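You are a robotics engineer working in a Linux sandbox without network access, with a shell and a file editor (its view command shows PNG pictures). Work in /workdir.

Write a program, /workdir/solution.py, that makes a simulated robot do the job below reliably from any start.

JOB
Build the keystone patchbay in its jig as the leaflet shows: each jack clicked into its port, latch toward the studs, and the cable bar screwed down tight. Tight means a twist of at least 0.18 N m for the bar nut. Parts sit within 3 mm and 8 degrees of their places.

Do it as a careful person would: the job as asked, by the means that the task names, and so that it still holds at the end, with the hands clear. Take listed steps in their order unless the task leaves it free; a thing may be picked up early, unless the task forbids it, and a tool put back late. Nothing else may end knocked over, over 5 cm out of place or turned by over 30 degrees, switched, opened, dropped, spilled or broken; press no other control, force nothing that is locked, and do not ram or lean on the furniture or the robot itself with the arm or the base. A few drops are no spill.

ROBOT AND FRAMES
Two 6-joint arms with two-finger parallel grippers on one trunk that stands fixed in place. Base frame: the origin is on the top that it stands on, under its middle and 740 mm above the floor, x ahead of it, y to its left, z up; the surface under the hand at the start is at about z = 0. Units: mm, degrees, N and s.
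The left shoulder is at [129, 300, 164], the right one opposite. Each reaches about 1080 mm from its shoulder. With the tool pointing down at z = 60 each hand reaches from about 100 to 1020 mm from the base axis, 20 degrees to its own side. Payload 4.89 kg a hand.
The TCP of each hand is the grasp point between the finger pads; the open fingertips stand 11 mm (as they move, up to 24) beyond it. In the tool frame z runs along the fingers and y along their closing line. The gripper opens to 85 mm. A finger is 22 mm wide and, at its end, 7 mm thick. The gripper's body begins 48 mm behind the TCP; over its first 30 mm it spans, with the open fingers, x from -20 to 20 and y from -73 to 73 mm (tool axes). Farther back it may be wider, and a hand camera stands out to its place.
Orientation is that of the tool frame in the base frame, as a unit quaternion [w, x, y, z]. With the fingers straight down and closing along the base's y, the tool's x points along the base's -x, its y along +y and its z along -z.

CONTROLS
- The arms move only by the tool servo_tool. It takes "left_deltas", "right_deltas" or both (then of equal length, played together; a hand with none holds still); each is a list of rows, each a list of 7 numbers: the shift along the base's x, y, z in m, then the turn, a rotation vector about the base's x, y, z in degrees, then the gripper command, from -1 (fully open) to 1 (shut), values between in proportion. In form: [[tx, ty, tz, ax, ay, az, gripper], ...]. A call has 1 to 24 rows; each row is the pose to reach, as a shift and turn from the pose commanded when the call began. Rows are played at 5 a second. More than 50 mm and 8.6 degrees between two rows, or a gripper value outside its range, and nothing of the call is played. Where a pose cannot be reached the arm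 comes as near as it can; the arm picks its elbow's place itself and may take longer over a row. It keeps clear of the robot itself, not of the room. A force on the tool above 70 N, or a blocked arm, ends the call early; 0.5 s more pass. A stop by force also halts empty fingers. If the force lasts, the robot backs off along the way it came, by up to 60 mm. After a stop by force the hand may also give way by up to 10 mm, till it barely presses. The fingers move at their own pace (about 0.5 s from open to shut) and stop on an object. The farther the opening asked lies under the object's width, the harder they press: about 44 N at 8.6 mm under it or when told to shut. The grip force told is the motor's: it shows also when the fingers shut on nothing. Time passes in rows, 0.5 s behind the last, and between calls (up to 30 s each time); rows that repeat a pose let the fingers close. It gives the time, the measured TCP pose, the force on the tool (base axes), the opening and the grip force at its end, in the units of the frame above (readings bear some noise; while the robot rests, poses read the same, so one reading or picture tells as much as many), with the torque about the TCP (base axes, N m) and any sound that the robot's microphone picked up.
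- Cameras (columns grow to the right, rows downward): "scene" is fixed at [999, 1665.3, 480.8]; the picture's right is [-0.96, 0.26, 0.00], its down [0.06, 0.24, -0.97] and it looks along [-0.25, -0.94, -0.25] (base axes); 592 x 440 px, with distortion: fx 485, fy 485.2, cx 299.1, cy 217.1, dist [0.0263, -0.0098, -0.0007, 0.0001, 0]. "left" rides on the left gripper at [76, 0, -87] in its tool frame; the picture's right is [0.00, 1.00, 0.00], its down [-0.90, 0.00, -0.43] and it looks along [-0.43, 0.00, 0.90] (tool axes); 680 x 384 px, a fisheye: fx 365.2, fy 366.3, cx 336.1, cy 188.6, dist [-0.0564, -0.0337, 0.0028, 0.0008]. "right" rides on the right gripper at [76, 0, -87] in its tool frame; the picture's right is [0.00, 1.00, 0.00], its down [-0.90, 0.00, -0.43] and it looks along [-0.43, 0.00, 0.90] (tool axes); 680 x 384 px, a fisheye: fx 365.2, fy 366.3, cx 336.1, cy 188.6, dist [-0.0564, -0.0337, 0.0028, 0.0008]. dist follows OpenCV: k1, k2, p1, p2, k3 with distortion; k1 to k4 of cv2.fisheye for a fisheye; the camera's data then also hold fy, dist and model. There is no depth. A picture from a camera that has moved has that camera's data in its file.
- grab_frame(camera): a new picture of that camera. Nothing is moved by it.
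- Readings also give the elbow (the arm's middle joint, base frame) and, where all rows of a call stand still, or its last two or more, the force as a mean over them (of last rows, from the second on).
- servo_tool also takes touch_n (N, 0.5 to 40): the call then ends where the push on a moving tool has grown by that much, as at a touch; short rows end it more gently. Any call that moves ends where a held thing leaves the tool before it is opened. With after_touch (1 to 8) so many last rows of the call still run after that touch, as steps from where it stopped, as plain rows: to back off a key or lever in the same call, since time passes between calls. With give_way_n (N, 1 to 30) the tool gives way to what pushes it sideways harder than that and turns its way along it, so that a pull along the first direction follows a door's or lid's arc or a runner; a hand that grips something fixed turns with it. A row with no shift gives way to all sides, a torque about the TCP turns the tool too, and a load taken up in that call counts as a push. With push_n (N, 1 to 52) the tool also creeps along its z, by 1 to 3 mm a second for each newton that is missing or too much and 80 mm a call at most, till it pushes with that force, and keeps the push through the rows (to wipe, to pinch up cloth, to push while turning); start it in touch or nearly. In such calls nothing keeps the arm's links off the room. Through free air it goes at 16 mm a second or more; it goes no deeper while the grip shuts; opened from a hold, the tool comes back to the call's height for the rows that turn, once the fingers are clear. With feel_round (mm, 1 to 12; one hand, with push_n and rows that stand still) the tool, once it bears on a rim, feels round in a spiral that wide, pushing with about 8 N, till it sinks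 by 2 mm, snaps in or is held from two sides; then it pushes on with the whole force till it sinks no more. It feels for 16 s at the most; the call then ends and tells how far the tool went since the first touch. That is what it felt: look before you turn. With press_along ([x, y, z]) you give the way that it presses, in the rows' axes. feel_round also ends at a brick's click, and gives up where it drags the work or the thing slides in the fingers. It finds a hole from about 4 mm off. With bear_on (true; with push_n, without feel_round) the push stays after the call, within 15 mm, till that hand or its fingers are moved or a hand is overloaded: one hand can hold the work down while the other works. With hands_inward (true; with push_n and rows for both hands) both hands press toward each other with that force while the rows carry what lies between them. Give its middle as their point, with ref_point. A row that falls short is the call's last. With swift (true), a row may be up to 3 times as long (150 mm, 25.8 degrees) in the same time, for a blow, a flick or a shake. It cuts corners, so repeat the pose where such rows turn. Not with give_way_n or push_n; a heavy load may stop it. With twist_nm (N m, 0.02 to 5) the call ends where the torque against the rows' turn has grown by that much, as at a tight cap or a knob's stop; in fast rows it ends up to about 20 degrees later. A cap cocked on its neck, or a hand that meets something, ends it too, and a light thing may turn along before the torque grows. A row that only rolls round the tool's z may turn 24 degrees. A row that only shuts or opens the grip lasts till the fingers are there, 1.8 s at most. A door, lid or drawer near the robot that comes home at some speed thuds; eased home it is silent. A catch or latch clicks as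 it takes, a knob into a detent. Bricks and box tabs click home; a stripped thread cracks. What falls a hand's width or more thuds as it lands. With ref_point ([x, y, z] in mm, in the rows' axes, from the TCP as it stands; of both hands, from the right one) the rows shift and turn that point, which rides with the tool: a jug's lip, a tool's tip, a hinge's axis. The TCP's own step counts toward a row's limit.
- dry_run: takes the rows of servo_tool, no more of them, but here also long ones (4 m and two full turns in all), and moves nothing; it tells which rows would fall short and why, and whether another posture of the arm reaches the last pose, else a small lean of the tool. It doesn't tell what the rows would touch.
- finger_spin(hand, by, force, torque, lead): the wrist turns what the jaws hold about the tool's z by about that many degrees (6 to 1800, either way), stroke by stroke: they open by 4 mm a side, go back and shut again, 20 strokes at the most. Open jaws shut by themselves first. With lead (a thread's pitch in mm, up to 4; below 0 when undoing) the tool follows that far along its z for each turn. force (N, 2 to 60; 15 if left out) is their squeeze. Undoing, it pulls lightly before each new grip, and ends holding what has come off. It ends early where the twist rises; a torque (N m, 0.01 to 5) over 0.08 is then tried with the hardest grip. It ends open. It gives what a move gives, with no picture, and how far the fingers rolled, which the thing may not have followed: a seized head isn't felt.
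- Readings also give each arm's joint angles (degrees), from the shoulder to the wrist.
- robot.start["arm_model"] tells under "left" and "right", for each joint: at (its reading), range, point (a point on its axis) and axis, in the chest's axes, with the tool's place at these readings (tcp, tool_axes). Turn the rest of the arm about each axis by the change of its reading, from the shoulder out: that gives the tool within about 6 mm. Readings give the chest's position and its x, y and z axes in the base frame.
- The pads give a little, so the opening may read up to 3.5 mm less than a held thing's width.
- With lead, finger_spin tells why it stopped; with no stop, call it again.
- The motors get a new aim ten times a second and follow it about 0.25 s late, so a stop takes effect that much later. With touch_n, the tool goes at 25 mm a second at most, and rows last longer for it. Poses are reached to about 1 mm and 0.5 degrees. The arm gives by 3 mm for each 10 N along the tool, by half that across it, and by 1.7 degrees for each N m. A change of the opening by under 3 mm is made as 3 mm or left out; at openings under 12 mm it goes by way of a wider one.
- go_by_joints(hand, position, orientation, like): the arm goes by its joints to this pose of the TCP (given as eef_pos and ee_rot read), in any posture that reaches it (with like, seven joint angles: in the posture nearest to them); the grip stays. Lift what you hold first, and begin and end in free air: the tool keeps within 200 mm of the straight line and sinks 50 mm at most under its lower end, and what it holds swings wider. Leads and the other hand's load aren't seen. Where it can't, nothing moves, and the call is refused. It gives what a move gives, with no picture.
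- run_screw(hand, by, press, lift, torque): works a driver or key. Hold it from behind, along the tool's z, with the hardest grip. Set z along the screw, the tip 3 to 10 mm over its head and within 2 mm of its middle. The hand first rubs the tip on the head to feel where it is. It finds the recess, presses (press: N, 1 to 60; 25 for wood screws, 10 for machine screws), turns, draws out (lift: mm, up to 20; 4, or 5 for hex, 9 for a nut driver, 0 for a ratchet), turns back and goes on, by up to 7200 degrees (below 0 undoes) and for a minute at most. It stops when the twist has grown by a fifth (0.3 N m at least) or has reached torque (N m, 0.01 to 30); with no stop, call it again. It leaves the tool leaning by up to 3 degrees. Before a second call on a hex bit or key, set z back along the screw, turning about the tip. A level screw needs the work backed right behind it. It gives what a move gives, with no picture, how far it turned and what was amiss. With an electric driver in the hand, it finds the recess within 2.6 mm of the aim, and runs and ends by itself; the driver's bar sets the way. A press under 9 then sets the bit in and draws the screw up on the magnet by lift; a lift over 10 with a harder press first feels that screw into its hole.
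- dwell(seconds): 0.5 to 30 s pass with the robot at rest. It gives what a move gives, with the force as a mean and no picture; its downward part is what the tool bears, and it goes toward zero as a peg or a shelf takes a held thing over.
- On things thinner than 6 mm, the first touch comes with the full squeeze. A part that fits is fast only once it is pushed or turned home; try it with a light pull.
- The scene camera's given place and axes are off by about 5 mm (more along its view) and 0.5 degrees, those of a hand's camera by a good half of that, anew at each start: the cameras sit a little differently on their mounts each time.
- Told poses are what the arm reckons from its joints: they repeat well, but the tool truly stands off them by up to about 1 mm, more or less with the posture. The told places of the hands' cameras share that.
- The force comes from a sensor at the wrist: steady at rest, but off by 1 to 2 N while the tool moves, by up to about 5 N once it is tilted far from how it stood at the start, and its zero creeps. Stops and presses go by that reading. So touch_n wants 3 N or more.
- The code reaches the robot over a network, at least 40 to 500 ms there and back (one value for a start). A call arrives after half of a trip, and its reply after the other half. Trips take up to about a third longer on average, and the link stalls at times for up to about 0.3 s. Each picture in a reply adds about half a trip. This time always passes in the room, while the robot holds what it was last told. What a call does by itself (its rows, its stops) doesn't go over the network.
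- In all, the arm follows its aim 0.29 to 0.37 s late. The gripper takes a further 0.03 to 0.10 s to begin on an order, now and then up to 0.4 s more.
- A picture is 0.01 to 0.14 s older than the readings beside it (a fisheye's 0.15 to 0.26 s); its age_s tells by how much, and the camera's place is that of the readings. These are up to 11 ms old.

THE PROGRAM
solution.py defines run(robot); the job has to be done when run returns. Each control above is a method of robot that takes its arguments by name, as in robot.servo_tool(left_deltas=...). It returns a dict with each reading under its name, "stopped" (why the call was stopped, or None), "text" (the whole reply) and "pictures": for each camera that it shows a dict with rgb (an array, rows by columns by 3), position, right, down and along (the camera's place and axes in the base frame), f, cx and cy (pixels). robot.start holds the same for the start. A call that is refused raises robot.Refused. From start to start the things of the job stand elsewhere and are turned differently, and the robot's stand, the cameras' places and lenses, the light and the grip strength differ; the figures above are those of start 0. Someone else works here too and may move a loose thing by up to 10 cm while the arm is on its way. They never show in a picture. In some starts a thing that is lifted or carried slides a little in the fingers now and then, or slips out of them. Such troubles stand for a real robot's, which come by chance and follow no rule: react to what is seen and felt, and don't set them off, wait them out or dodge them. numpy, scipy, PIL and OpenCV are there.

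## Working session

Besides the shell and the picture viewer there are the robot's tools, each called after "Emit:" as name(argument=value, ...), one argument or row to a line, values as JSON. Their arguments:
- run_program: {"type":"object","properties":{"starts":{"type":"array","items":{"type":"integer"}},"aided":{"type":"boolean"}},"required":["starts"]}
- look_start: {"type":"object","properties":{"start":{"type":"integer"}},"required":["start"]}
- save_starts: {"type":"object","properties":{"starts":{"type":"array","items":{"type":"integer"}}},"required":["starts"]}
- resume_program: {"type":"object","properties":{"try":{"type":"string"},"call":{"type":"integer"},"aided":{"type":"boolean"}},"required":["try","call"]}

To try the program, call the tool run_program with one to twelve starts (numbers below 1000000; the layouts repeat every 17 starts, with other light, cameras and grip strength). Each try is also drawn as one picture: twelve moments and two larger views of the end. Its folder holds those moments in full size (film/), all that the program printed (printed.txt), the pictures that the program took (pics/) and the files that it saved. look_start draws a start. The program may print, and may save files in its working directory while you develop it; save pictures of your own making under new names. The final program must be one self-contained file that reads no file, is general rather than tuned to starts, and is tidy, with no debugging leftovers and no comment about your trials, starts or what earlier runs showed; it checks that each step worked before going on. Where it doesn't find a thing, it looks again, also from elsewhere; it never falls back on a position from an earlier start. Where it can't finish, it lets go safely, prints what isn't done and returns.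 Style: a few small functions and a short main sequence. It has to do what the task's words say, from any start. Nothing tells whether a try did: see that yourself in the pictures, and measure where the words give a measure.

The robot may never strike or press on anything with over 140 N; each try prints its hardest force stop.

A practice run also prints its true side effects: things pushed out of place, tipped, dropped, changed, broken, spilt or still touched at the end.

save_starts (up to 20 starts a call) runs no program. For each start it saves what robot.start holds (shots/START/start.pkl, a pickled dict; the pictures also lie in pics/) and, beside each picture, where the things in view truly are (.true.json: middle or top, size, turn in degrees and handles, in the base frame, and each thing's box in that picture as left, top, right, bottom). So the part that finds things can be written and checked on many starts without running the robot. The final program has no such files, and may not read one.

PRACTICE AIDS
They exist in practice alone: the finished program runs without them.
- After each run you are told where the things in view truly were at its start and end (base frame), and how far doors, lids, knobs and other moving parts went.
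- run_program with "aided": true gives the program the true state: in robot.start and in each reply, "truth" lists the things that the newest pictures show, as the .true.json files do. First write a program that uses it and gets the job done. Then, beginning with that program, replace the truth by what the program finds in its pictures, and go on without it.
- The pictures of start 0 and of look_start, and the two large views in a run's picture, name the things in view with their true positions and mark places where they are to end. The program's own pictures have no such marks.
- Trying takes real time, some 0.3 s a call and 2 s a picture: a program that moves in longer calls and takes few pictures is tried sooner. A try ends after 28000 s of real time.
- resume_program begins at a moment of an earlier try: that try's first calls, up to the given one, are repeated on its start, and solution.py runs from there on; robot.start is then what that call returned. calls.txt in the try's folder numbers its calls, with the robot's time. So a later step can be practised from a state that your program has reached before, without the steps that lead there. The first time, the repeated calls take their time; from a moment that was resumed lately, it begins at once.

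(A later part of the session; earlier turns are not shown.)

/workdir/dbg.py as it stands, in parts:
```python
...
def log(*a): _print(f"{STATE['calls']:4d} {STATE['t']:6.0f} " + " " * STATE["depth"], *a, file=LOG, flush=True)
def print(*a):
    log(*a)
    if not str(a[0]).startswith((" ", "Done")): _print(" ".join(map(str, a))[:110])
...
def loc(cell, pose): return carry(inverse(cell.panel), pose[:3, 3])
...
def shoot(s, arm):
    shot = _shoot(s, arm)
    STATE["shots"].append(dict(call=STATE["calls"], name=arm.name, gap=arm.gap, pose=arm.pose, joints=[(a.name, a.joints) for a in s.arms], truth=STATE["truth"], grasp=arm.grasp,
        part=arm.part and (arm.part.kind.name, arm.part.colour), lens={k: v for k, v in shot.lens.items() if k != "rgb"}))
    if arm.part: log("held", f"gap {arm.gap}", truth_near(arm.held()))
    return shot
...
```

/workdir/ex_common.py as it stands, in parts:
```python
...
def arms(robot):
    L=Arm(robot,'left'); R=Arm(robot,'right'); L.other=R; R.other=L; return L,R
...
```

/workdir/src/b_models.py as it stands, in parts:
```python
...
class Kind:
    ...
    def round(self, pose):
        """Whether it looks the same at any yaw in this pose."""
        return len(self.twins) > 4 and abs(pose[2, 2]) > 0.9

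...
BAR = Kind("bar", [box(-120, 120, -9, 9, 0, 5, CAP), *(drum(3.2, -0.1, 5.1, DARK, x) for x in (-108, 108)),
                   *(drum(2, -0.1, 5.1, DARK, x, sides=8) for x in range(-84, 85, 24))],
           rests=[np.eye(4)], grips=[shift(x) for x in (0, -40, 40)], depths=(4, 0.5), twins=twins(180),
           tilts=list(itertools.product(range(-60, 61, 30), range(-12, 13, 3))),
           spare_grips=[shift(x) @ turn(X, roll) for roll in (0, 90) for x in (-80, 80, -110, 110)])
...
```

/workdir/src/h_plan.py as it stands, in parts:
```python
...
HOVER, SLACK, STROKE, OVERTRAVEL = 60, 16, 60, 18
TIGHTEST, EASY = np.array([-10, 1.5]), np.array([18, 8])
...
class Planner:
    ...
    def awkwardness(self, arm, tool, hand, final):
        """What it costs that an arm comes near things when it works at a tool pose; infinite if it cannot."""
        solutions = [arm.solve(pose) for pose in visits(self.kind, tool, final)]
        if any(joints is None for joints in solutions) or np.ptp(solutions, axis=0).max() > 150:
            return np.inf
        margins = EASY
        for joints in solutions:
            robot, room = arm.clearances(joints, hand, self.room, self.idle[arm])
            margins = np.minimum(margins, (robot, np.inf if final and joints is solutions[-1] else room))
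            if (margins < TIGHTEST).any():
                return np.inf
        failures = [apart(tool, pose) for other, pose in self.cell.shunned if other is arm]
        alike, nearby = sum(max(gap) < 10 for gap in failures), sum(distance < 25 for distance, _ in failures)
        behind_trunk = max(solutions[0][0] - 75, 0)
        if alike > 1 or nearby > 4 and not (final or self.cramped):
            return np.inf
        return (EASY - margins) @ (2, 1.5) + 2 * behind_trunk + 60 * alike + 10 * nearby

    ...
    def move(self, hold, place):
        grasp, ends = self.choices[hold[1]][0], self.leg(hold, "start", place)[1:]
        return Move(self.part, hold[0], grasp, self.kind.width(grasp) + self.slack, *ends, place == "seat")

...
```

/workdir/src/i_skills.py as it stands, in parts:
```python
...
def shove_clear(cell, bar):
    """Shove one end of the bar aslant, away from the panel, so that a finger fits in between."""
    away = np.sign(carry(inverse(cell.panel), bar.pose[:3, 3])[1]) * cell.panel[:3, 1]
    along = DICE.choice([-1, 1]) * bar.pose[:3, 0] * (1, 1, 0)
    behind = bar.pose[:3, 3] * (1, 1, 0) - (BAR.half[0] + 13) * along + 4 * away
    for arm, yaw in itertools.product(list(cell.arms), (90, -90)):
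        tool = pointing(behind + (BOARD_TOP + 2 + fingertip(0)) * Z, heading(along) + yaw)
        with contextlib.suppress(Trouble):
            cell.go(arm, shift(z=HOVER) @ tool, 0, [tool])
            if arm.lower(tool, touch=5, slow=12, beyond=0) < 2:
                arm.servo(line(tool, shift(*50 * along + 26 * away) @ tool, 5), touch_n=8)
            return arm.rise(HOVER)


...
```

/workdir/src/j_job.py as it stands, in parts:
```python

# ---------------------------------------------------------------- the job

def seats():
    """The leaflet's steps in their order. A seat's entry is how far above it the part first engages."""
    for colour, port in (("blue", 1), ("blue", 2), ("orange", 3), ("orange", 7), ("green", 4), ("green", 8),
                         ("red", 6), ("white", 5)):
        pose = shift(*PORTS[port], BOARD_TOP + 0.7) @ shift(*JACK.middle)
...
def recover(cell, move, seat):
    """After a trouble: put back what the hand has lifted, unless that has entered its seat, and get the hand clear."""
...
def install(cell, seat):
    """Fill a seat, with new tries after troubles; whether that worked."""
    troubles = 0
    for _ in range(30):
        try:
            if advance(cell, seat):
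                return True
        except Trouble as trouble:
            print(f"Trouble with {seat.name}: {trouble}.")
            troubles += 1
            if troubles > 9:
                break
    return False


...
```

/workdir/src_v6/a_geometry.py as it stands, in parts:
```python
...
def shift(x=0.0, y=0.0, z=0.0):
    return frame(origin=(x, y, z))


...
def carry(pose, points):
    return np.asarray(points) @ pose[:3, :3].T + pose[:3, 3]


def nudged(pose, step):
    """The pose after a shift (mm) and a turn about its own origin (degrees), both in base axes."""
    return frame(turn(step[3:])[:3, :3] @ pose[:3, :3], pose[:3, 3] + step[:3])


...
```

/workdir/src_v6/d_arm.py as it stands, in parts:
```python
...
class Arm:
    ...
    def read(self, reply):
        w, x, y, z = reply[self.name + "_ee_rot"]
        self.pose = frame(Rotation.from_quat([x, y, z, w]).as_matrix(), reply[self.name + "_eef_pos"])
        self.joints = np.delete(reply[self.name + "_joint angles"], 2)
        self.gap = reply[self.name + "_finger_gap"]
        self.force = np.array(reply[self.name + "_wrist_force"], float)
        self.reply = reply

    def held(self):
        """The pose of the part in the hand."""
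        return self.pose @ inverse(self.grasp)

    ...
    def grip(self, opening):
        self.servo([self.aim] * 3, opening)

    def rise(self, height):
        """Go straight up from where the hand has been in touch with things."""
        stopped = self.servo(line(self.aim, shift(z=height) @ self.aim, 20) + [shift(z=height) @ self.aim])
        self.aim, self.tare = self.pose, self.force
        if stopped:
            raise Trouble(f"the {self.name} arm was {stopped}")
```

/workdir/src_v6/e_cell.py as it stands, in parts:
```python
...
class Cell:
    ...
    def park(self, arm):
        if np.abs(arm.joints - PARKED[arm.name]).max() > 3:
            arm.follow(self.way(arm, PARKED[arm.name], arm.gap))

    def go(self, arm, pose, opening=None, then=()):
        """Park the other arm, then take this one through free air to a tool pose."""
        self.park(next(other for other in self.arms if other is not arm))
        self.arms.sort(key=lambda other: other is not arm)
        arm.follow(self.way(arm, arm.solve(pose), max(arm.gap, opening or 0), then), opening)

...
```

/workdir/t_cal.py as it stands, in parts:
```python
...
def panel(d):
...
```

View /workdir/v/wedged.png

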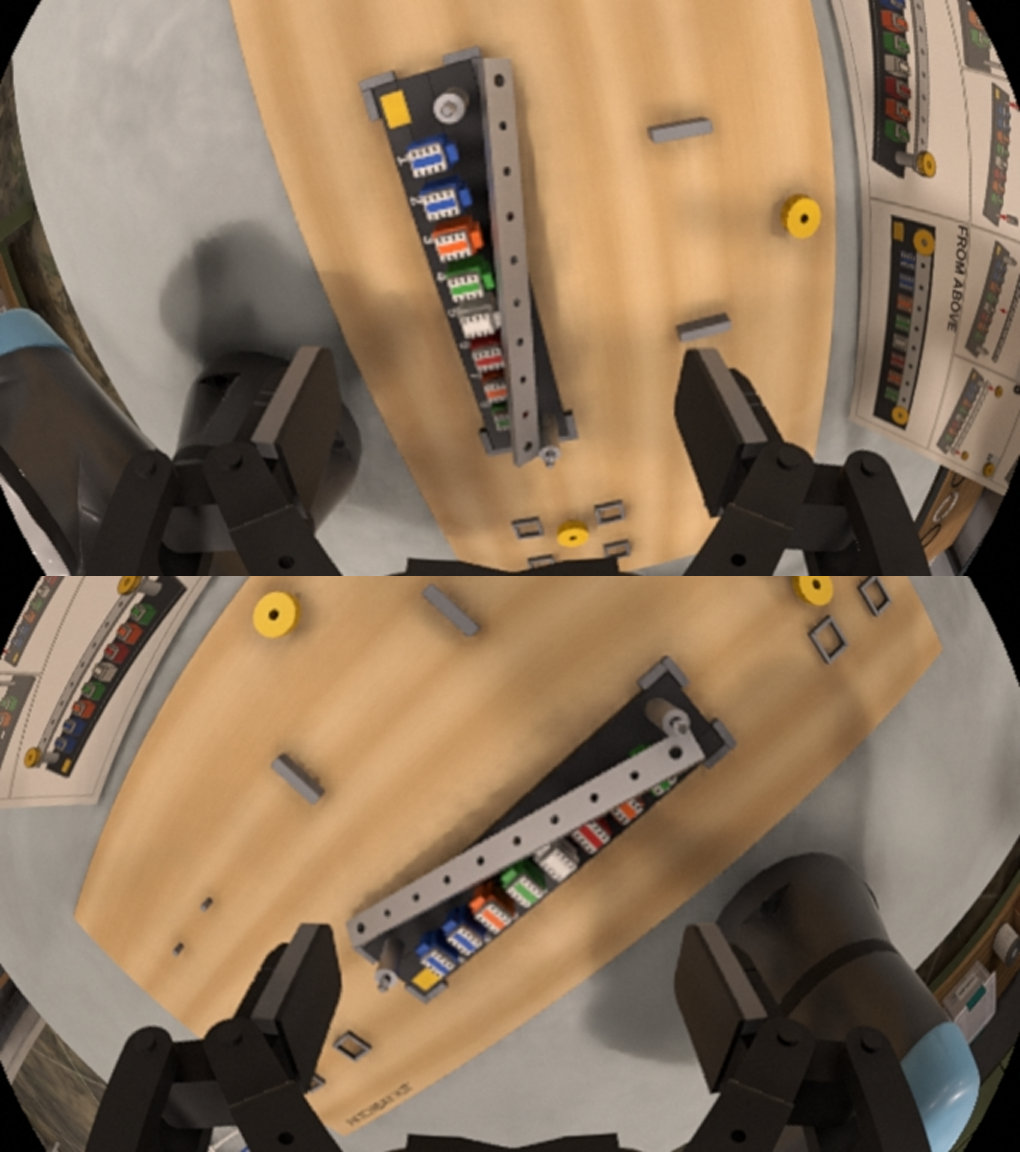

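```bash
cd /workdir; python3 - <<'EOF'
p='src/h_plan.py'; s=open(p).read()
s=s.replace('''        margins = EASY
        for joints in solutions:''','''        margins, tightest = EASY, TIGHTEST + (0, 2 * (self.kind is BAR))
        for joints in solutions:''')
s=s.replace("if (margins < TIGHTEST).any():","if (margins < tightest).any():")
open(p,'w').write(s)
p='src/j_job.py'; s=open(p).read()
s=s.replace("for _ in range(30):","for _ in range(MOST_MOVES):").replace("if troubles > 9:","if troubles == MOST_TROUBLES:")
s=s.replace('''# ---------------------------------------------------------------- the job

''','''# ---------------------------------------------------------------- the job

MOST_MOVES, MOST_TROUBLES = 40, 15


''')
open(p,'w').write(s)
p='src/i_skills.py'; s=open(p).read()
s=s.replace('"""Shove one end of the bar aslant, away from the panel, so that a finger fits in between."""','"""Shove the bar along and away from the panel by one end, so that the fingers find room about it."""')
open(p,'w').write(s)
EOF
(OMP_NUM_THREADS=1 timeout 500 python3 t_bar.py 0 > o0.txt 2>&1 & OMP_NUM_THREADS=1 timeout 500 python3 t_bar.py 1 > o1.txt 2>&1; wait); cat o0.txt o1.txt | grep -v "^     "
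cat > inj_bar.py <<'EOF'

class Injected(Exception): pass
INJ = dict(n=0, rng=None)
_take = take
def take(cell, move):
    _take(cell, move)
    arm = move.arm
    rng = INJ["rng"] = INJ["rng"] or np.random.default_rng(int(abs(move.start[:3, 3].sum()) * 1000))
    if move.part.kind is not BAR or not move.final or INJ["n"] >= 5: return
    INJ["n"] += 1
    arm.rise(HOVER)
    side = carry(cell.panel, (rng.normal(0, 5), rng.choice([0, rng.uniform(0, 35)]), 0)) - cell.panel[:3, 3]
    cell.go(arm, nudged(shift(z=rng.uniform(25, 65)) @ move.end @ arm.grasp, np.r_[side, rng.normal(0, 3, 3)]))
    at = loc(cell, arm.held()); arm.grip(arm.gap + 14); arm.grip(0); cell.shoot(arm)
    log("Trouble INJECTED at", at.round()); recover(cell, move, STATE["seat"])
    raise Injected
def build(cell, to_do):
    for seat in to_do[:11]:
        STATE["seat"] = seat
        while True:
            try: ok = install(cell, seat); break
            except Injected: pass
        if not ok: break
        print(f"Done: {seat.name}."); to_do.remove(seat)
    cell.park(cell.arms[0])
EOF
./build.sh dbg.py inj_bar.py
```

```text
048_start72 1045 True [-7.61 40.96 10.61] yaw 179 holds 0 1 s
048_start75 751 True [-7.52 20.27 32.37] yaw 170 holds 156 5 s
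  move left [31.52 13.62 38.14] -> [-0.01 71.99 32.42]
048_start78 966 True [-1.63 49.94 10.61] yaw 178 holds 0 1 s
048_start78 1048 True [-44.04  48.42  10.57] yaw -177 holds 16 2 s
  move left [-153.87   42.44   10.57] -> [-45.   72.   10.6]
048_start81 1128 True [ 1.11 43.83 10.61] yaw 179 holds 0 1 s
048_start72 1077 True [-2.1  42.79 13.88] yaw 179 holds 0 2 s
048_start78 951 True [-1.16 41.29 13.66] yaw -179 holds 0 1 s
048_start78 985 True [-1.98 47.8  10.61] yaw 178 holds 0 1 s
048_start78 1075 True [-82.77  47.54  10.54] yaw -176 holds 24 3 s
  move left [-162.57   41.91   10.56] -> [-0.  72.  10.6]
048_start73 824 True [20.88 56.94 10.62] yaw -175 holds 120 2 s
  move right [-12.01  54.22  10.7 ] -> [-45.  -66.   10.6]
```

Emit:
run_program(
  starts=[86,87,88,89,90,91],
  aided=true,
)

```text
start 86: the program ran to its end; ended at 2183 s after 914 calls; force stops 0; side effects: none; picture: runs/050_start86/film.png
truly, at the start (base frame, mm): spacer tube middle [630.0, 632.0, 17.0], turned -116.0 degrees; spacer tube middle [544.0, 359.0, 25.0], turned -26.0 degrees; cable bar middle [390.0, 284.0, 23.0], turned -135.0 degrees; panel jack middle [619.0, 479.0, 17.0], turned 107.0 degrees; panel jack middle [397.0, 522.0, 17.0], turned 61.0 degrees; panel jack middle [170.0, 102.0, 17.0], turned -10.0 degrees; panel jack middle [456.0, 505.0, 17.0], turned 54.0 degrees; panel jack middle [485.0, 465.0, 17.0], turned 92.0 degrees; panel jack middle [226.0, 45.0, 17.0], turned -169.0 degrees; panel jack middle [103.0, 272.0, 17.0], turned -12.0 degrees; bar nut middle [366.0, 148.0, 16.0], turned 156.0 degrees; bar nut middle [223.0, 210.0, 16.0], turned 148.0 degrees; patchbay leaflet middle [539.0, 112.0, 133.0], turned -135.0 degrees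; keystone panel middle [298.0, 376.0, 35.0], turned -135.0 degrees; patchbay kit board middle [348.0, 327.0, 10.0], turned -135.0 degrees; blue network lead middle [567.0, 749.0, 3.0]
truly, at the end (base frame, mm): spacer tube middle [240.0, 298.0, 34.0], turned -127.0 degrees; spacer tube middle [394.0, 449.0, 34.0], turned -16.0 degrees; cable bar middle [270.0, 406.0, 11.0], turned -138.0 degrees; panel jack middle [365.0, 445.0, 24.0], turned -136.0 degrees; panel jack middle [348.0, 428.0, 25.0], turned -136.0 degrees; panel jack middle [331.0, 411.0, 25.0], turned -136.0 degrees; panel jack middle [245.0, 327.0, 25.0], turned -137.0 degrees; panel jack middle [296.0, 378.0, 25.0], turned -135.0 degrees; panel jack middle [279.0, 361.0, 24.0], turned -134.0 degrees; panel jack middle [262.0, 344.0, 24.0], turned -135.0 degrees; panel jack middle [314.0, 394.0, 24.0], turned -136.0 degrees; bar nut middle [371.0, 155.0, 16.0], turned 155.0 degrees; bar nut middle [229.0, 219.0, 16.0], turned 148.0 degrees
Trouble with the green jack in port 4: the right arm was stopped in row 1 (right hand): the held thing left th
Trouble with the cable bar on the spacers: no hand can get hold of the white bar where it lies.
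Trouble with the cable bar on the spacers: no hand can get hold of the white bar where it lies.
Trouble with the cable bar on the spacers: no hand can get hold of the white bar where it lies.
Trouble with the cable bar on the spacers: no hand can get hold of the white bar where it lies.
Trouble with the cable bar on the spacers: no hand can get hold of the white bar where it lies.
Trouble with the cable bar on the spacers: no hand can get hold of the white bar where it lies.
Trouble with the cable bar on the spacers: no hand can get hold of the white bar where it lies.
Trouble with the cable bar on the spacers: no hand can get hold of the white bar where it lies.
Trouble with the cable bar on the spacers: no hand can get hold of the white bar where it lies.
Trouble with the cable bar on the spacers: no hand can get hold of the white bar where it lies.
Trouble with the cable bar on the spacers: no hand can get hold of the white bar where it lies.
Trouble with the cable bar on the spacers: no hand can get hold of the white bar where it lies.
Trouble with the cable bar on the spacers: no hand can get hold of the white bar where it lies.
Trouble with the cable bar on the spacers: no hand can get hold of the white bar where it lies.
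Trouble with the cable bar on the spacers: no hand can get hold of the white bar where it lies.
Trouble with the cable bar on the spacers: no hand can get hold of the white bar where it lies.
Not done: the cable bar on the spacers, the nut on stud 1, the nut on stud 2.
sim 2182.6 real 4188 calls 914

start 87: the program ran to its end; ended at 2335 s after 999 calls; force stops 0; side effects: none; picture: runs/050_start87/film.png
truly, at the start (base frame, mm): spacer tube middle [530.0, 471.0, 25.0], turned 16.0 degrees; spacer tube middle [522.0, 520.0, 25.0], turned 176.0 degrees; cable bar middle [390.0, 284.0, 23.0], turned -135.0 degrees; panel jack middle [471.0, 533.0, 17.0], turned -152.0 degrees; panel jack middle [465.0, 225.0, 17.0], turned 156.0 degrees; panel jack middle [524.0, 627.0, 17.0], turned 49.0 degrees; panel jack middle [461.0, 468.0, 17.0], turned 69.0 degrees; panel jack middle [544.0, 351.0, 17.0], turned -107.0 degrees; panel jack middle [246.0, 82.0, 17.0], turned -21.0 degrees; panel jack middle [173.0, 228.0, 17.0], turned -108.0 degrees; bar nut middle [432.0, 418.0, 16.0], turned 132.0 degrees; bar nut middle [235.0, 402.0, 16.0], turned 130.0 degrees; patchbay leaflet middle [551.0, 110.0, 133.0], turned -136.0 degrees; blue network lead middle [567.0, 749.0, 3.0]; patchbay kit board middle [348.0, 327.0, 10.0], turned -135.0 degrees
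truly, at the end (base frame, mm): spacer tube middle [232.0, 290.0, 34.0], turned 25.0 degrees; spacer tube middle [385.0, 443.0, 34.0], turned 158.0 degrees; cable bar middle [308.0, 367.0, 56.0], turned -135.0 degrees; panel jack middle [356.0, 437.0, 24.0], turned -134.0 degrees; panel jack middle [339.0, 420.0, 25.0], turned -134.0 degrees; panel jack middle [322.0, 403.0, 25.0], turned -135.0 degrees; panel jack middle [237.0, 318.0, 25.0], turned -135.0 degrees; panel jack middle [288.0, 369.0, 25.0], turned -135.0 degrees; panel jack middle [271.0, 352.0, 25.0], turned -136.0 degrees; panel jack middle [254.0, 335.0, 25.0], turned -134.0 degrees; panel jack middle [305.0, 386.0, 25.0], turned -135.0 degrees; bar nut middle [280.0, 456.0, 16.0], turned 127.0 degrees; bar nut middle [217.0, 391.0, 16.0], turned 127.0 degrees
Trouble with the cable bar on the spacers: no hand can get hold of the white bar where it lies.
Trouble with the cable bar on the spacers: no hand can get hold of the white bar where it lies.
Trouble with the cable bar on the spacers: no hand can get hold of the white bar where it lies.
Trouble with the cable bar on the spacers: no hand can get hold of the white bar where it lies.
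Trouble with the cable bar on the spacers: the yellow nut is no longer where it was.
Trouble with the cable bar on the spacers: no hand can get hold of the white bar where it lies.
Not done: the nut on stud 1, the nut on stud 2.
sim 2334.6 real 4608 calls 999

start 88: the program ran to its end; ended at 1775 s after 814 calls; force stops 0; side effects: none; picture: runs/050_start88/film.png
truly, at the start (base frame, mm): spacer tube middle [465.0, 566.0, 25.0], turned 30.0 degrees; spacer tube middle [404.0, 479.0, 25.0], turned -138.0 degrees; cable bar middle [390.0, 284.0, 23.0], turned -135.0 degrees; panel jack middle [603.0, 521.0, 17.0], turned -36.0 degrees; panel jack middle [298.0, 59.0, 17.0], turned -128.0 degrees; panel jack middle [222.0, 427.0, 17.0], turned 61.0 degrees; panel jack middle [165.0, 56.0, 17.0], turned -143.0 degrees; panel jack middle [427.0, 369.0, 17.0], turned -4.0 degrees; panel jack middle [553.0, 358.0, 17.0], turned 32.0 degrees; panel jack middle [294.0, 259.0, 17.0], turned 19.0 degrees; panel jack middle [198.0, 232.0, 17.0], turned -128.0 degrees; bar nut middle [472.0, 310.0, 16.0], turned 44.0 degrees; bar nut middle [0.0, 121.0, 8.0], turned -140.0 degrees; white network lead middle [616.0, 700.0, 3.0]; blue network lead middle [567.0, 749.0, 3.0]; patchbay leaflet middle [552.0, 130.0, 133.0], turned -134.0 degrees
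truly, at the end (base frame, mm): spacer tube middle [385.0, 441.0, 34.0], turned 22.0 degrees; spacer tube middle [232.0, 289.0, 34.0], turned -113.0 degrees; cable bar middle [308.0, 365.0, 54.0], turned -135.0 degrees; panel jack middle [356.0, 436.0, 24.0], turned -134.0 degrees; panel jack middle [339.0, 420.0, 24.0], turned -135.0 degrees; panel jack middle [322.0, 403.0, 24.0], turned -135.0 degrees; panel jack middle [237.0, 318.0, 25.0], turned -134.0 degrees; panel jack middle [288.0, 369.0, 25.0], turned -136.0 degrees; panel jack middle [271.0, 352.0, 25.0], turned -135.0 degrees; panel jack middle [254.0, 335.0, 24.0], turned -135.0 degrees; panel jack middle [305.0, 386.0, 25.0], turned -136.0 degrees; bar nut middle [472.0, 310.0, 16.0], turned 44.0 degrees; bar nut middle [0.0, 121.0, 8.0], turned -140.0 degrees
Trouble with the cable bar on the spacers: no hand can get hold of the white bar where it lies.
Trouble with the cable bar on the spacers: no hand can get hold of the white bar where it lies.
Not done: the nut on stud 1, the nut on stud 2.
sim 1774.7 real 3501 calls 814

start 89: the program ran to its end; ended at 4701 s after 2199 calls; force stops 0; side effects: none; picture: runs/050_start89/film.png
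truly, at the start (base frame, mm): spacer tube middle [534.0, 395.0, 25.0], turned -94.0 degrees; spacer tube middle [392.0, 210.0, 25.0], turned -96.0 degrees; cable bar middle [355.0, 249.0, 23.0], turned -135.0 degrees; panel jack middle [480.0, 590.0, 17.0], turned -56.0 degrees; panel jack middle [465.0, 299.0, 17.0], turned 81.0 degrees; panel jack middle [250.0, 6.0, 17.0], turned 168.0 degrees; panel jack middle [528.0, 282.0, 17.0], turned 17.0 degrees; panel jack middle [603.0, 502.0, 11.0], turned 7.0 degrees; panel jack middle [122.0, 44.0, 17.0], turned -38.0 degrees; panel jack middle [231.0, 390.0, 17.0], turned 23.0 degrees; bar nut middle [364.0, 340.0, 16.0], turned 44.0 degrees; bar nut middle [125.0, 199.0, 16.0], turned -105.0 degrees; patchbay leaflet middle [537.0, 93.0, 133.0], turned -136.0 degrees; keystone panel middle [263.0, 341.0, 35.0], turned -135.0 degrees; patchbay kit board middle [313.0, 291.0, 10.0], turned -135.0 degrees; blue network lead middle [532.0, 713.0, 3.0]
truly, at the end (base frame, mm): spacer tube middle [534.0, 395.0, 25.0], turned -94.0 degrees; spacer tube middle [393.0, 210.0, 25.0], turned -96.0 degrees; cable bar middle [355.0, 249.0, 23.0], turned -135.0 degrees; panel jack middle [321.0, 401.0, 25.0], turned -135.0 degrees; panel jack middle [304.0, 384.0, 24.0], turned -135.0 degrees; panel jack middle [287.0, 367.0, 24.0], turned -135.0 degrees; panel jack middle [202.0, 283.0, 25.0], turned -135.0 degrees; panel jack middle [537.0, 268.0, 15.0], turned -45.0 degrees; panel jack middle [236.0, 317.0, 25.0], turned -135.0 degrees; panel jack middle [219.0, 299.0, 24.0], turned -135.0 degrees; panel jack middle [270.0, 350.0, 24.0], turned -135.0 degrees; bar nut middle [364.0, 340.0, 16.0], turned 44.0 degrees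; bar nut middle [125.0, 199.0, 16.0], turned -105.0 degrees
Trouble with the blue jack in port 1: the left arm did not get through: stopped in row 11 (left hand): the hel
Trouble with the red jack in port 6: the left arm did not get through: stopped in row 18 (left hand): the held
Trouble with the white jack in port 5: the right arm was stopped in row 4 (right hand): the held thing left th
Trouble with the white jack in port 5: no hand can get hold of the white jack where it lies.
Trouble with the white jack in port 5: no hand can get hold of the white jack where it lies.
Trouble with the white jack in port 5: no white jack was found.
Trouble with the white jack in port 5: no hand can get hold of the white jack where it lies.
Trouble with the white jack in port 5: no white jack was found.
Trouble with the white jack in port 5: no white jack was found.
Trouble with the white jack in port 5: no white jack was found.
Trouble with the white jack in port 5: no white jack was found.
Trouble with the white jack in port 5: no white jack was found.
Trouble with the white jack in port 5: no hand can get hold of the white jack where it lies.
Trouble with the white jack in port 5: no white jack was found.
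Trouble with the white jack in port 5: no white jack was found.
Trouble with the white jack in port 5: no hand can get hold of the white jack where it lies.
Trouble with the white jack in port 5: no white jack was found.
Not done: the white jack in port 5, the spacer on stud 1, the spacer on stud 2, the cable bar on the spacers, 
sim 4701.1 real 7495 calls 2199

start 90: the program ran to its end; ended at 5172 s after 2217 calls; force stops 0; side effects: none; picture: runs/050_start90/film.png
truly, at the start (base frame, mm): spacer tube middle [504.0, 264.0, 25.0], turned -153.0 degrees; spacer tube middle [465.0, 491.0, 25.0], turned 14.0 degrees; cable bar middle [355.0, 249.0, 23.0], turned -135.0 degrees; panel jack middle [362.0, 320.0, 17.0], turned -76.0 degrees; panel jack middle [293.0, 116.0, 17.0], turned -146.0 degrees; panel jack middle [424.0, 384.0, 17.0], turned -36.0 degrees; panel jack middle [101.0, -5.0, 11.0], turned -147.0 degrees; panel jack middle [561.0, 570.0, 9.0], turned -64.0 degrees; panel jack middle [605.0, 369.0, 17.0], turned -94.0 degrees; panel jack middle [221.0, 217.0, 17.0], turned 3.0 degrees; panel jack middle [135.0, 338.0, 17.0], turned 156.0 degrees; bar nut middle [346.0, 139.0, 16.0], turned 124.0 degrees; bar nut middle [290.0, 257.0, 16.0], turned -20.0 degrees; patchbay leaflet middle [520.0, 79.0, 133.0], turned -137.0 degrees; patchbay kit board middle [313.0, 291.0, 10.0], turned -135.0 degrees; blue network lead middle [532.0, 713.0, 3.0]
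truly, at the end (base frame, mm): spacer tube middle [197.0, 254.0, 34.0], turned -113.0 degrees; spacer tube middle [350.0, 407.0, 34.0], turned 4.0 degrees; cable bar middle [276.0, 318.0, 36.0], turned -146.0 degrees; panel jack middle [321.0, 402.0, 24.0], turned -135.0 degrees; panel jack middle [304.0, 385.0, 25.0], turned -135.0 degrees; panel jack middle [287.0, 368.0, 25.0], turned -136.0 degrees; panel jack middle [270.0, 351.0, 24.0], turned -137.0 degrees; panel jack middle [253.0, 334.0, 25.0], turned -136.0 degrees; panel jack middle [236.0, 317.0, 24.0], turned -135.0 degrees; panel jack middle [219.0, 300.0, 24.0], turned -135.0 degrees; panel jack middle [202.0, 283.0, 25.0], turned -135.0 degrees; bar nut middle [347.0, 139.0, 16.0], turned 124.0 degrees; bar nut middle [290.0, 257.0, 16.0], turned -20.0 degrees
Trouble with the green jack in port 4: the right arm did not get through: it fell short.
Trouble with the white jack in port 5: the left arm did not get through: stopped in row 11 (left hand): the he
Trouble with the cable bar on the spacers: no white bar was found.
Trouble with the cable bar on the spacers: no white bar was found.
Trouble with the cable bar on the spacers: no white bar was found.
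solution.py:1072: RuntimeWarning: invalid value encountered in scalar divide
  return shift((column - self.rim) * self.step, (row - self.rim) * self.step) @ pose, best, best / most
Trouble with the cable bar on the spacers: no white bar was found.
Trouble with the cable bar on the spacers: no white bar was found.
Trouble with the cable bar on the spacers: no white bar was found.
Trouble with the cable bar on the spacers: no white bar was found.
Trouble with the cable bar on the spacers: no white bar was found.
Trouble with the cable bar on the spacers: no white bar was found.
Trouble with the cable bar on the spacers: no white bar was found.
Trouble with the cable bar on the spacers: no white bar was found.
Trouble with the cable bar on the spacers: no white bar was found.
Trouble with the cable bar on the spacers: no white bar was found.
Trouble with the cable bar on the spacers: no white bar was found.
Trouble with the cable bar on the spacers: no white bar was found.
Not done: the cable bar on the spacers, the nut on stud 1, the nut on stud 2.
sim 5171.8 real 9294 calls 2217

start 91: the program ran to its end; ended at 2583 s after 1019 calls; force stops 0; side effects: none; picture: runs/050_start91/film.png
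truly, at the start (base frame, mm): spacer tube middle [646.0, 604.0, 17.0], turned 136.0 degrees; spacer tube middle [421.0, 206.0, 25.0], turned 175.0 degrees; cable bar middle [390.0, 284.0, 23.0], turned -135.0 degrees; panel jack middle [372.0, 577.0, 17.0], turned 16.0 degrees; panel jack middle [488.0, 305.0, 17.0], turned -10.0 degrees; panel jack middle [547.0, 510.0, 17.0], turned -84.0 degrees; panel jack middle [238.0, 422.0, 17.0], turned 46.0 degrees; panel jack middle [591.0, 369.0, 17.0], turned -30.0 degrees; panel jack middle [449.0, 404.0, 17.0], turned 87.0 degrees; panel jack middle [389.0, 337.0, 17.0], turned 64.0 degrees; panel jack middle [213.0, 18.0, 17.0], turned -4.0 degrees; bar nut middle [333.0, 148.0, 16.0], turned 144.0 degrees; bar nut middle [125.0, 141.0, 17.0], turned 58.0 degrees; patchbay leaflet middle [558.0, 118.0, 133.0], turned -134.0 degrees; blue network lead middle [567.0, 749.0, 3.0]; patchbay kit board middle [348.0, 327.0, 10.0], turned -135.0 degrees
truly, at the end (base frame, mm): spacer tube middle [232.0, 289.0, 34.0], turned 115.0 degrees; spacer tube middle [384.0, 442.0, 34.0], turned -140.0 degrees; cable bar middle [308.0, 366.0, 54.0], turned -135.0 degrees; panel jack middle [356.0, 437.0, 25.0], turned -135.0 degrees; panel jack middle [339.0, 420.0, 25.0], turned -135.0 degrees; panel jack middle [254.0, 335.0, 25.0], turned -135.0 degrees; panel jack middle [305.0, 386.0, 25.0], turned -135.0 degrees; panel jack middle [288.0, 369.0, 25.0], turned -136.0 degrees; panel jack middle [271.0, 352.0, 25.0], turned -135.0 degrees; panel jack middle [322.0, 403.0, 25.0], turned -135.0 degrees; panel jack middle [237.0, 318.0, 25.0], turned -134.0 degrees; bar nut middle [333.0, 148.0, 16.0], turned 144.0 degrees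; bar nut middle [125.0, 141.0, 17.0], turned 58.0 degrees
Trouble with the orange jack in port 3: the right arm did not get through: stopped in row 4 (right hand): the 
Trouble with the cable bar on the spacers: no hand can get hold of the white bar where it lies.
Trouble with the cable bar on the spacers: no hand can get hold of the white bar where it lies.
Trouble with the cable bar on the spacers: no hand can get hold of the white bar where it lies.
Trouble with the cable bar on the spacers: no hand can get hold of the white bar where it lies.
Trouble with the cable bar on the spacers: no hand can get hold of the white bar where it lies.
Trouble with the cable bar on the spacers: no hand can get hold of the white bar where it lies.
Trouble with the cable bar on the spacers: no hand can get hold of the white bar where it lies.
Trouble with the cable bar on the spacers: no hand can get hold of the white bar where it lies.
Trouble with the cable bar on the spacers: no hand can get hold of the white bar where it lies.
Trouble with the cable bar on the spacers: no hand can get hold of the white bar where it lies.
Trouble with the cable bar on the spacers: no hand can get hold of the white bar where it lies.
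Not done: the nut on stud 1, the nut on stud 2.
sim 2583.3 real 4969 calls 1019
```

```bash
cd /workdir; uptime; for s in 86 87 88 90 91; do echo == $s; awk '/LOCATE the cable bar/{f=1} f' runs/050_start$s/log.txt | grep "examine white\|MOVE\|Trouble\|Done\|touch_n': [8]" | cut -c1-135 | sed 's/ with the cable bar on the spacers//; s/cable bar true-est//' | head -${N:-34}; done
```

```text
 22:25:41 up 20:57,  0 users,  load average: 0.02, 0.12, 0.24
== 86
 596   1069  examine white True [  2.8 131.2  18.8] flat |  [ 1.2 -0.7  4.2] tilt 0 est 0
 596   1069  MOVE white right [  2.8 131.2  18.8] -> seat lean 0 0 width 18.0 
 611   1114  Trouble INJECTED at [-8. 21. 89.]
 619   1124  examine white True [-9.9 47.4  9.7] LEANING |  [ 0.7 -1.   1.3] tilt 180 est 28
 619   1124  MOVE none
 627   1178    servo_ {'touch_n': 8} z 34.2 F [-0.5, 0.1, 0.0] Tz 0.02 gap 0.0 
 628   1180  Trouble: no hand can get hold of the white bar where it lies.
 634   1186  examine white True [33.1 49.9 10.6] flat |  [-0.2  0.7  0.4] tilt 180 est 0
 640   1223  MOVE white left [33.1 49.9 10.6] -> [ 0.  72.  10.6] lean 15 15 width 18.0 CRAMPED
 660   1256  examine white True [ 0.9 72.6 10.6] flat |  [0.1 0.3 0.4] tilt 180 est 0
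 660   1256  MOVE white left [ 0.9 72.6 10.6] -> seat lean 0 0 width 18.0 
 675   1312  Trouble INJECTED at [  4.  12. 112.]
 683   1322  examine white True [ 13.4 -32.5  14.7] LEANING |  [-0.6  0.3  1.2] tilt 38 est 37
 683   1322  MOVE none
 687   1360  Trouble: no hand can get hold of the white bar where it lies.
 694   1370  examine white True [ 13.1 -32.9  14.7] LEANING |  [-0.5 -0.2  0.3] tilt 37 est 35
 694   1370  MOVE none
 712   1428    servo_ {'touch_n': 8} z 34.5 F [-1.1, -0.4, 0.6] Tz -0.01 gap 0.0 touch
 713   1430  Trouble: no hand can get hold of the white bar where it lies.
 719   1436  examine white True [  6.1 -36.2  13.6] LEANING |  [-0.  -0.6  1.4] tilt 31 est 29
 719   1436  MOVE none
 727   1490  Trouble: no hand can get hold of the white bar where it lies.
 734   1500  examine white True [  6.4 -35.3  14. ] LEANING |  [-0.4  0.3  1. ] tilt 31 est 31
 734   1500  MOVE none
 738   1540  Trouble: no hand can get hold of the white bar where it lies.
 745   1551  examine white True [  6.4 -35.3  14.1] LEANING |  [-0.5  0.3  0.9] tilt 31 est 30
 745   1551  MOVE none
 763   1608    servo_ {'touch_n': 8} z 34.0 F [-1.9, -0.4, 0.5] Tz -0.01 gap 0.0 touch
 764   1610  Trouble: no hand can get hold of the white bar where it lies.
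 770   1617  examine white True [  3.9 -36.7  12.5] LEANING |  [-0.3 -0.5  2.5] tilt 31 est 28
 770   1617  MOVE none
 778   1670  Trouble: no hand can get hold of the white bar where it lies.
 785   1680  examine white True [  4.2 -36.3  12.9] LEANING |  [-0.3  0.   2.1] tilt 31 est 30
 785   1680  MOVE none
== 87
 597   1106  examine white True [  2.2 132.3  22.6] flat |  [-0.2 -0.1  0.4] tilt 0 est 0
 597   1106  MOVE white right [  2.2 132.3  22.6] -> seat lean 0 0 width 18.0 
 612   1152  Trouble INJECTED at [-5. 40. 85.]
 620   1162  examine white True [-3.7 59.9 10.6] flat |  [-0.1  0.4  0.4] tilt 180 est 0
 620   1162  MOVE white right [-3.7 59.9 10.6] -> seat lean 0 0 width 18.0 
 634   1210  Trouble INJECTED at [  8.  15. 112.]
 642   1220  examine white True [ 10.  -45.4  10.6] flat |  [0.3 0.4 0.4] tilt 180 est 0
 650   1264  MOVE yellow right [ 24.9 -62.8  15.6] -> [-0.  72.  15.6] lean 0 0 width 26.2 CRAMPED
 670   1302  examine white True [  9.6 -45.7  10.6] flat |  [ 0.3 -0.1  0.4] tilt 180 est 0
 670   1302  MOVE none
 678   1356    servo_ {'touch_n': 8} z 34.2 F [0.0, 0.2, 0.7] Tz 0.0 gap 0.0 
 679   1358  Trouble: no hand can get hold of the white bar where it lies.
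 686   1370  examine white True [ 50.5 -46.9  10.6] flat |  [-0.5 -0.5  0.4] tilt 180 est 0
 686   1370  MOVE none
 690   1411    servo_ {'touch_n': 8} z 33.9 F [0.4, 0.6, 0.7] Tz 0.03 gap 0.0 
 691   1413  Trouble: no hand can get hold of the white bar where it lies.
 697   1419  examine white True [ 54.4 -46.9  10.6] flat |  [-0.8  0.4  0.4] tilt 180 est 0
 697   1419  MOVE white right [ 54.4 -46.9  10.6] -> [-90.  -66.   10.6] lean 0 0 width 18.0 CRAMPED
 705   1457  MOVE white right [ 54.4 -46.9  10.6] -> [-90.  -66.   10.6] lean 0 0 width 18.0 CRAMPED
 710   1457  MOVE white right [ 54.4 -46.9  10.6] -> [-90.  -66.   10.6] lean 0 0 width 18.0 CRAMPED
 715   1457  MOVE white right [ 54.4 -46.9  10.6] -> [-90.  -66.   10.6] lean 0 0 width 18.0 CRAMPED
 720   1457  MOVE none
 725   1484    servo_ {'touch_n': 8} z 33.8 F [0.5, 0.2, 1.1] Tz -0.01 gap 0.0 
 726   1486  Trouble: no hand can get hold of the white bar where it lies.
 732   1492  examine white True [ 18.5 -50.5  10.6] flat |  [-0.1 -0.1  0.4] tilt 180 est 0
 732   1492  MOVE none
 740   1547    servo_ {'touch_n': 8} z 34.1 F [0.1, 0.5, 0.4] Tz 0.0 gap 0.0 
 741   1549  Trouble: no hand can get hold of the white bar where it lies.
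 747   1555  examine white True [ 48.5 -49.8  10.6] flat |  [-0.8  0.1  0.4] tilt 180 est 0
 747   1555  MOVE white right [ 48.5 -49.8  10.6] -> [-45.  -66.   10.6] lean 15 15 width 18.0 CRAMPED
 771   1630  examine white True [-44.9 -66.4  10.6] flat |  [0.5 0.2 0.4] tilt 180 est 0
 771   1630  MOVE white right [-44.9 -66.4  10.6] -> seat lean 0 0 width 18.0 
 785   1679  Trouble INJECTED at [ 3. 22. 91.]
 793   1688  examine white True [ 3.8 44.6 10.6] flat |  [ 0.2 -0.8  0.4] tilt 0 est 0
== 88
 596   1107  examine white True [  0.1 130.6  22.6] flat |  [-0.3  0.3  0.4] tilt 0 est 0
 596   1107  MOVE white right [  0.1 130.6  22.6] -> seat lean 0 0 width 18.0 
 610   1144  Trouble INJECTED at [-12.  12.  95.]
 618   1154  examine white True [-11.  -12.4  42.6] flat |  [1.3 0.4 0.4] tilt 177 est 0
 618   1154  MOVE white right [-11.  -12.4  42.6] -> [-0.  72.  10.6] lean 30 30 width 18.0 CRAMPED
 638   1213  examine white True [ 1.6 71.9 10.6] flat |  [0.7 1.4 0.4] tilt 180 est 0
 638   1213  MOVE white right [ 1.6 71.9 10.6] -> seat lean 0 0 width 18.0 
 653   1267  Trouble INJECTED at [ 5. 16. 87.]
 661   1277  examine white True [ 2.  48.5 10.6] flat |  [-0.3  0.3  0.4] tilt 0 est 0
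 661   1277  MOVE none
 669   1330    servo_ {'touch_n': 8} z 34.4 F [-0.7, -0.6, 0.1] Tz 0.02 gap 0.0 touch
 670   1332  Trouble: no hand can get hold of the white bar where it lies.
 676   1338  examine white True [10.8 48.9  9.4] LEANING |  [0.6 0.9 1.6] tilt 0 est 3
 676   1338  MOVE none
 680   1378    servo_ {'touch_n': 8} z 34.6 F [-0.4, 0.2, 0.2] Tz 0.02 gap 0.0 touch
 681   1380  Trouble: no hand can get hold of the white bar where it lies.
 687   1387  examine white True [ 2.6 50.1  9.4] LEANING |  [1.  0.9 1.6] tilt 0 est 4
 687   1387  MOVE white right [ 2.6 50.1  9.4] -> [-0.  72.  11.4] lean 30 30 width 18.0 CRAMPED
 711   1461  examine white True [ 0.3 72.6 10.6] flat |  [ 0.4 -0.1  0.4] tilt 0 est 0
 711   1461  MOVE white right [ 0.3 72.6 10.6] -> seat lean 0 0 width 18.0 
 725   1512  Trouble INJECTED at [  8.  29. 115.]
 733   1522  examine white True [10.1 56.4 10.6] flat |  [-0.3  0.6  0.4] tilt 180 est 0
 733   1522  MOVE white right [10.1 56.4 10.6] -> seat lean 0 0 width 18.0 
 748   1579  Trouble INJECTED at [11. 18. 99.]
 756   1589  examine white True [13.7 27.6 33.2] LEANING |  [-0.1  1.1 -1.2] tilt 152 est 27
 756   1589  MOVE white right [13.7 27.6 33.2] -> [45.  72.  10.6] lean 27 0 width 18.0 
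 776   1649  examine white True [45.5 72.4 10.6] flat |  [0.  1.1 0.4] tilt 180 est 0
 776   1649  MOVE white right [45.5 72.4 10.6] -> seat lean 0 0 width 18.0 
 790   1700  Trouble INJECTED at [ 0. 16. 82.]
 798   1710  examine white True [ 0.2 16.3 58.4] LEANING |  [0.5 0.5 0.6] tilt 176 est 6
 798   1710  MOVE white right [ 0.2 16.3 58.4] -> seat lean 6 0 width 18.0 
 811   1766  Done: the cable bar on the spacers.
== 90
 677   1269  examine white True [  0.5 131.   22.6] flat |  [-0.3  0.7  0.4] tilt 0 est 0
 677   1269  MOVE white right [  0.5 131.   22.6] -> seat lean 0 0 width 18.0 
 692   1318  Trouble INJECTED at [ 3. 14. 81.]
 700   1328  examine white False [ 2.9 13.7 22.3] flat | panel jack true-est [-16.6   5.7   2.7] tilt 2 est 178
 712   1351  examine white True [-75.9  33.9  27.1] flat | panel jack true-est [-18.   31.2  -3.1] tilt 1 est 83
 712   1351  examine white True [-64.1  32.6  20.3] flat | panel jack true-est [-26.   21.8   4.7] tilt 1 est 90
 712   1351  examine white False [105.4  23.9  66.7] LEANING | spacer tube true-est [ -8.4   6.2 -32.7] tilt 0 est 180
 712   1351  examine white False [ 2.9 13.7 22.3] flat | panel jack true-est [-16.6   5.7   2.7] tilt 2 est 178
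 744   1434  examine white False [-98.7  14.5  23.6] LEANING | spacer tube true-est [ 8.9  6.4 10.3] tilt 0 est 180
 744   1434  examine white False [-128.1  -16.1   26.4] LEANING | spacer tube true-est [ 10.3 -36.    7.5] tilt 0 est 0
 744   1434  examine white False [125.9  29.7  23.7] LEANING | spacer tube true-est [ 1.7 24.8 10.3] tilt 0 est 0
 744   1434  examine white False [ 2.9 13.7 22.3] flat | panel jack true-est [-16.6   5.7   2.7] tilt 2 est 178
 796   1570  examine white False [35.7 25.6 28.3] LEANING | panel jack true-est [-19.3  20.4  -4.3] tilt 1 est 0
 796   1570  examine white False [-128.    29.6   23.9] LEANING | spacer tube true-est [-22.4  -4.   10.1] tilt 0 est 0
 796   1570  examine white False [127.1  24.6  25.9] LEANING | spacer tube true-est [ 6.3 22.2  8.2] tilt 0 est 0
 796   1570  examine white False [-130.   -16.2   24.5] LEANING | spacer tube true-est [  9.  -37.4   9.5] tilt 0 est 0
 796   1570  examine white False [ 2.9 13.7 22.3] flat | panel jack true-est [-16.6   5.7   2.7] tilt 2 est 178
 796   1570  Trouble: no white bar was found.
 802   1604  examine white False [ 2.9 13.7 22.3] flat | panel jack true-est [-16.6   5.7   2.7] tilt 2 est 178
 814   1628  examine white False [-72.8  12.5  23.7] LEANING | panel jack true-est [-17.6   1.5   1.3] tilt 1 est 180
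 814   1628  examine white False [17.6 14.  55.7] LEANING |  [ 16.4   0.4 -19.7] tilt 98 est 180
 814   1628  examine white False [ 2.9 13.7 22.3] flat | panel jack true-est [-16.6   5.7   2.7] tilt 2 est 178
 848   1715  examine white False [-128.8  -19.5   26.3] LEANING | spacer tube true-est [ 12.3 -38.9   7.7] tilt 0 est 0
 848   1715  examine white True [-53.5  30.5  20.3] flat | panel jack true-est [-17.1  27.9   4.7] tilt 1 est 90
 848   1715  examine white False [-129.4   30.6   23.6] LEANING | spacer tube true-est [-24.1  -4.4  10.3] tilt 0 est 0
 848   1715  examine white False [119.7 -28.1  26.3] LEANING | spacer tube true-est [ 38.9 -19.9   7.7] tilt 0 est 0
 848   1715  examine white False [ 2.9 13.7 22.3] flat | panel jack true-est [-16.6   5.7   2.7] tilt 2 est 178
 897   1841  examine white False [44.9  2.  31.9] LEANING | panel jack true-est [ 4.1 10.6 -7.9] tilt 1 est 180
 897   1841  examine white False [-130.6  -19.1   24.9] LEANING | spacer tube true-est [ 10.7 -39.9   9.1] tilt 0 est 0
 897   1841  examine white False [-129.2   29.1   23.7] LEANING | spacer tube true-est [-22.8  -5.3  10.2] tilt 0 est 0
 897   1841  examine white False [125.8  24.8  25.7] LEANING | spacer tube true-est [ 5.2 21.4  8.3] tilt 0 est 0
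 897   1841  examine white False [124.2 -24.9  27.7] LEANING | spacer tube true-est [ 39.7 -14.4   6.4] tilt 0 est 0
 897   1841  examine white False [ 2.9 13.7 22.3] flat | panel jack true-est [-16.6   5.7   2.7] tilt 2 est 178
 897   1841  Trouble: no white bar was found.
== 91
 638   1273  examine white True [ -0.1 130.4  22.6] flat |  [-0.3 -0.6  0.4] tilt 0 est 0
 638   1273  MOVE white right [ -0.1 130.4  22.6] -> seat lean 0 0 width 18.0 
 653   1322  Trouble INJECTED at [ -8.  13. 111.]
 661   1334  examine white False [-8.1 13.1 20.1] flat | panel jack true-est [-7.3 13.4  4.9] tilt 2 est 177
 673   1360  examine white False [-18.6 -35.3  24.2] LEANING |  [-15.2 -13.1  -9.2] tilt 147 est 0
 673   1360  examine white False [128.1 -26.2  23.7] LEANING | spacer tube true-est [ 43.2 -14.2  10.3] tilt 0 est 0
 673   1360  examine white True [  1.4 -38.   13.6] LEANING |  [ 0.7 -0.8  1.3] tilt 147 est 29
 673   1360  MOVE none
 677   1402  Trouble: no hand can get hold of the white bar where it lies.
 683   1410  examine white True [  0.9 -38.   12.7] LEANING |  [ 0.4 -1.1  2.3] tilt 147 est 19
 683   1410  MOVE none
 691   1464  Trouble: no hand can get hold of the white bar where it lies.
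 698   1476  examine white True [  1.3 -38.   14.2] LEANING |  [ 0.6 -0.8  0.8] tilt 147 est 32
 698   1476  MOVE none
 702   1517  Trouble: no hand can get hold of the white bar where it lies.
 709   1528  examine white True [  1.1 -40.5  16.5] LEANING |  [ 2.3 -2.7 -1.5] tilt 147 est 19
 709   1528  MOVE none
 709   1528  Trouble: no hand can get hold of the white bar where it lies.
 715   1566  examine white True [  1.1 -37.9  15.6] LEANING |  [ 0.4 -0.9 -0.6] tilt 147 est 31
 715   1566  MOVE none
 720   1611  Trouble: no hand can get hold of the white bar where it lies.
 727   1623  examine white True [  1.  -40.4  15.7] LEANING |  [ 2.2 -2.7 -0.7] tilt 147 est 19
 727   1623  MOVE none
 731   1666    servo_ {'touch_n': 8} z 33.6 F [0.0, 0.7, 0.2] Tz -0.02 gap 0.0 
 732   1668  Trouble: no hand can get hold of the white bar where it lies.
 739   1679  examine white True [ 24.6 -42.2  10.6] flat |  [-0.  -0.1  0.4] tilt 180 est 0
 739   1679  MOVE none
 757   1739    servo_ {'touch_n': 8} z 33.6 F [0.5, -0.9, -1.0] Tz -0.04 gap 0.0 touch
 758   1741  Trouble: no hand can get hold of the white bar where it lies.
 764   1747  examine white True [  9.3 -43.   10.6] flat |  [-0.2 -0.6  0.4] tilt 180 est 0
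 764   1747  MOVE none
 772   1804    servo_ {'touch_n': 8} z 34.0 F [0.5, 0.3, -0.1] Tz -0.01 gap 0.0 
 773   1806  Trouble: no hand can get hold of the white bar where it lies.
 780   1819  examine white True [ 50.  -46.1  10.6] flat |  [-0.4 -0.8  0.4] tilt 180 est 0
```

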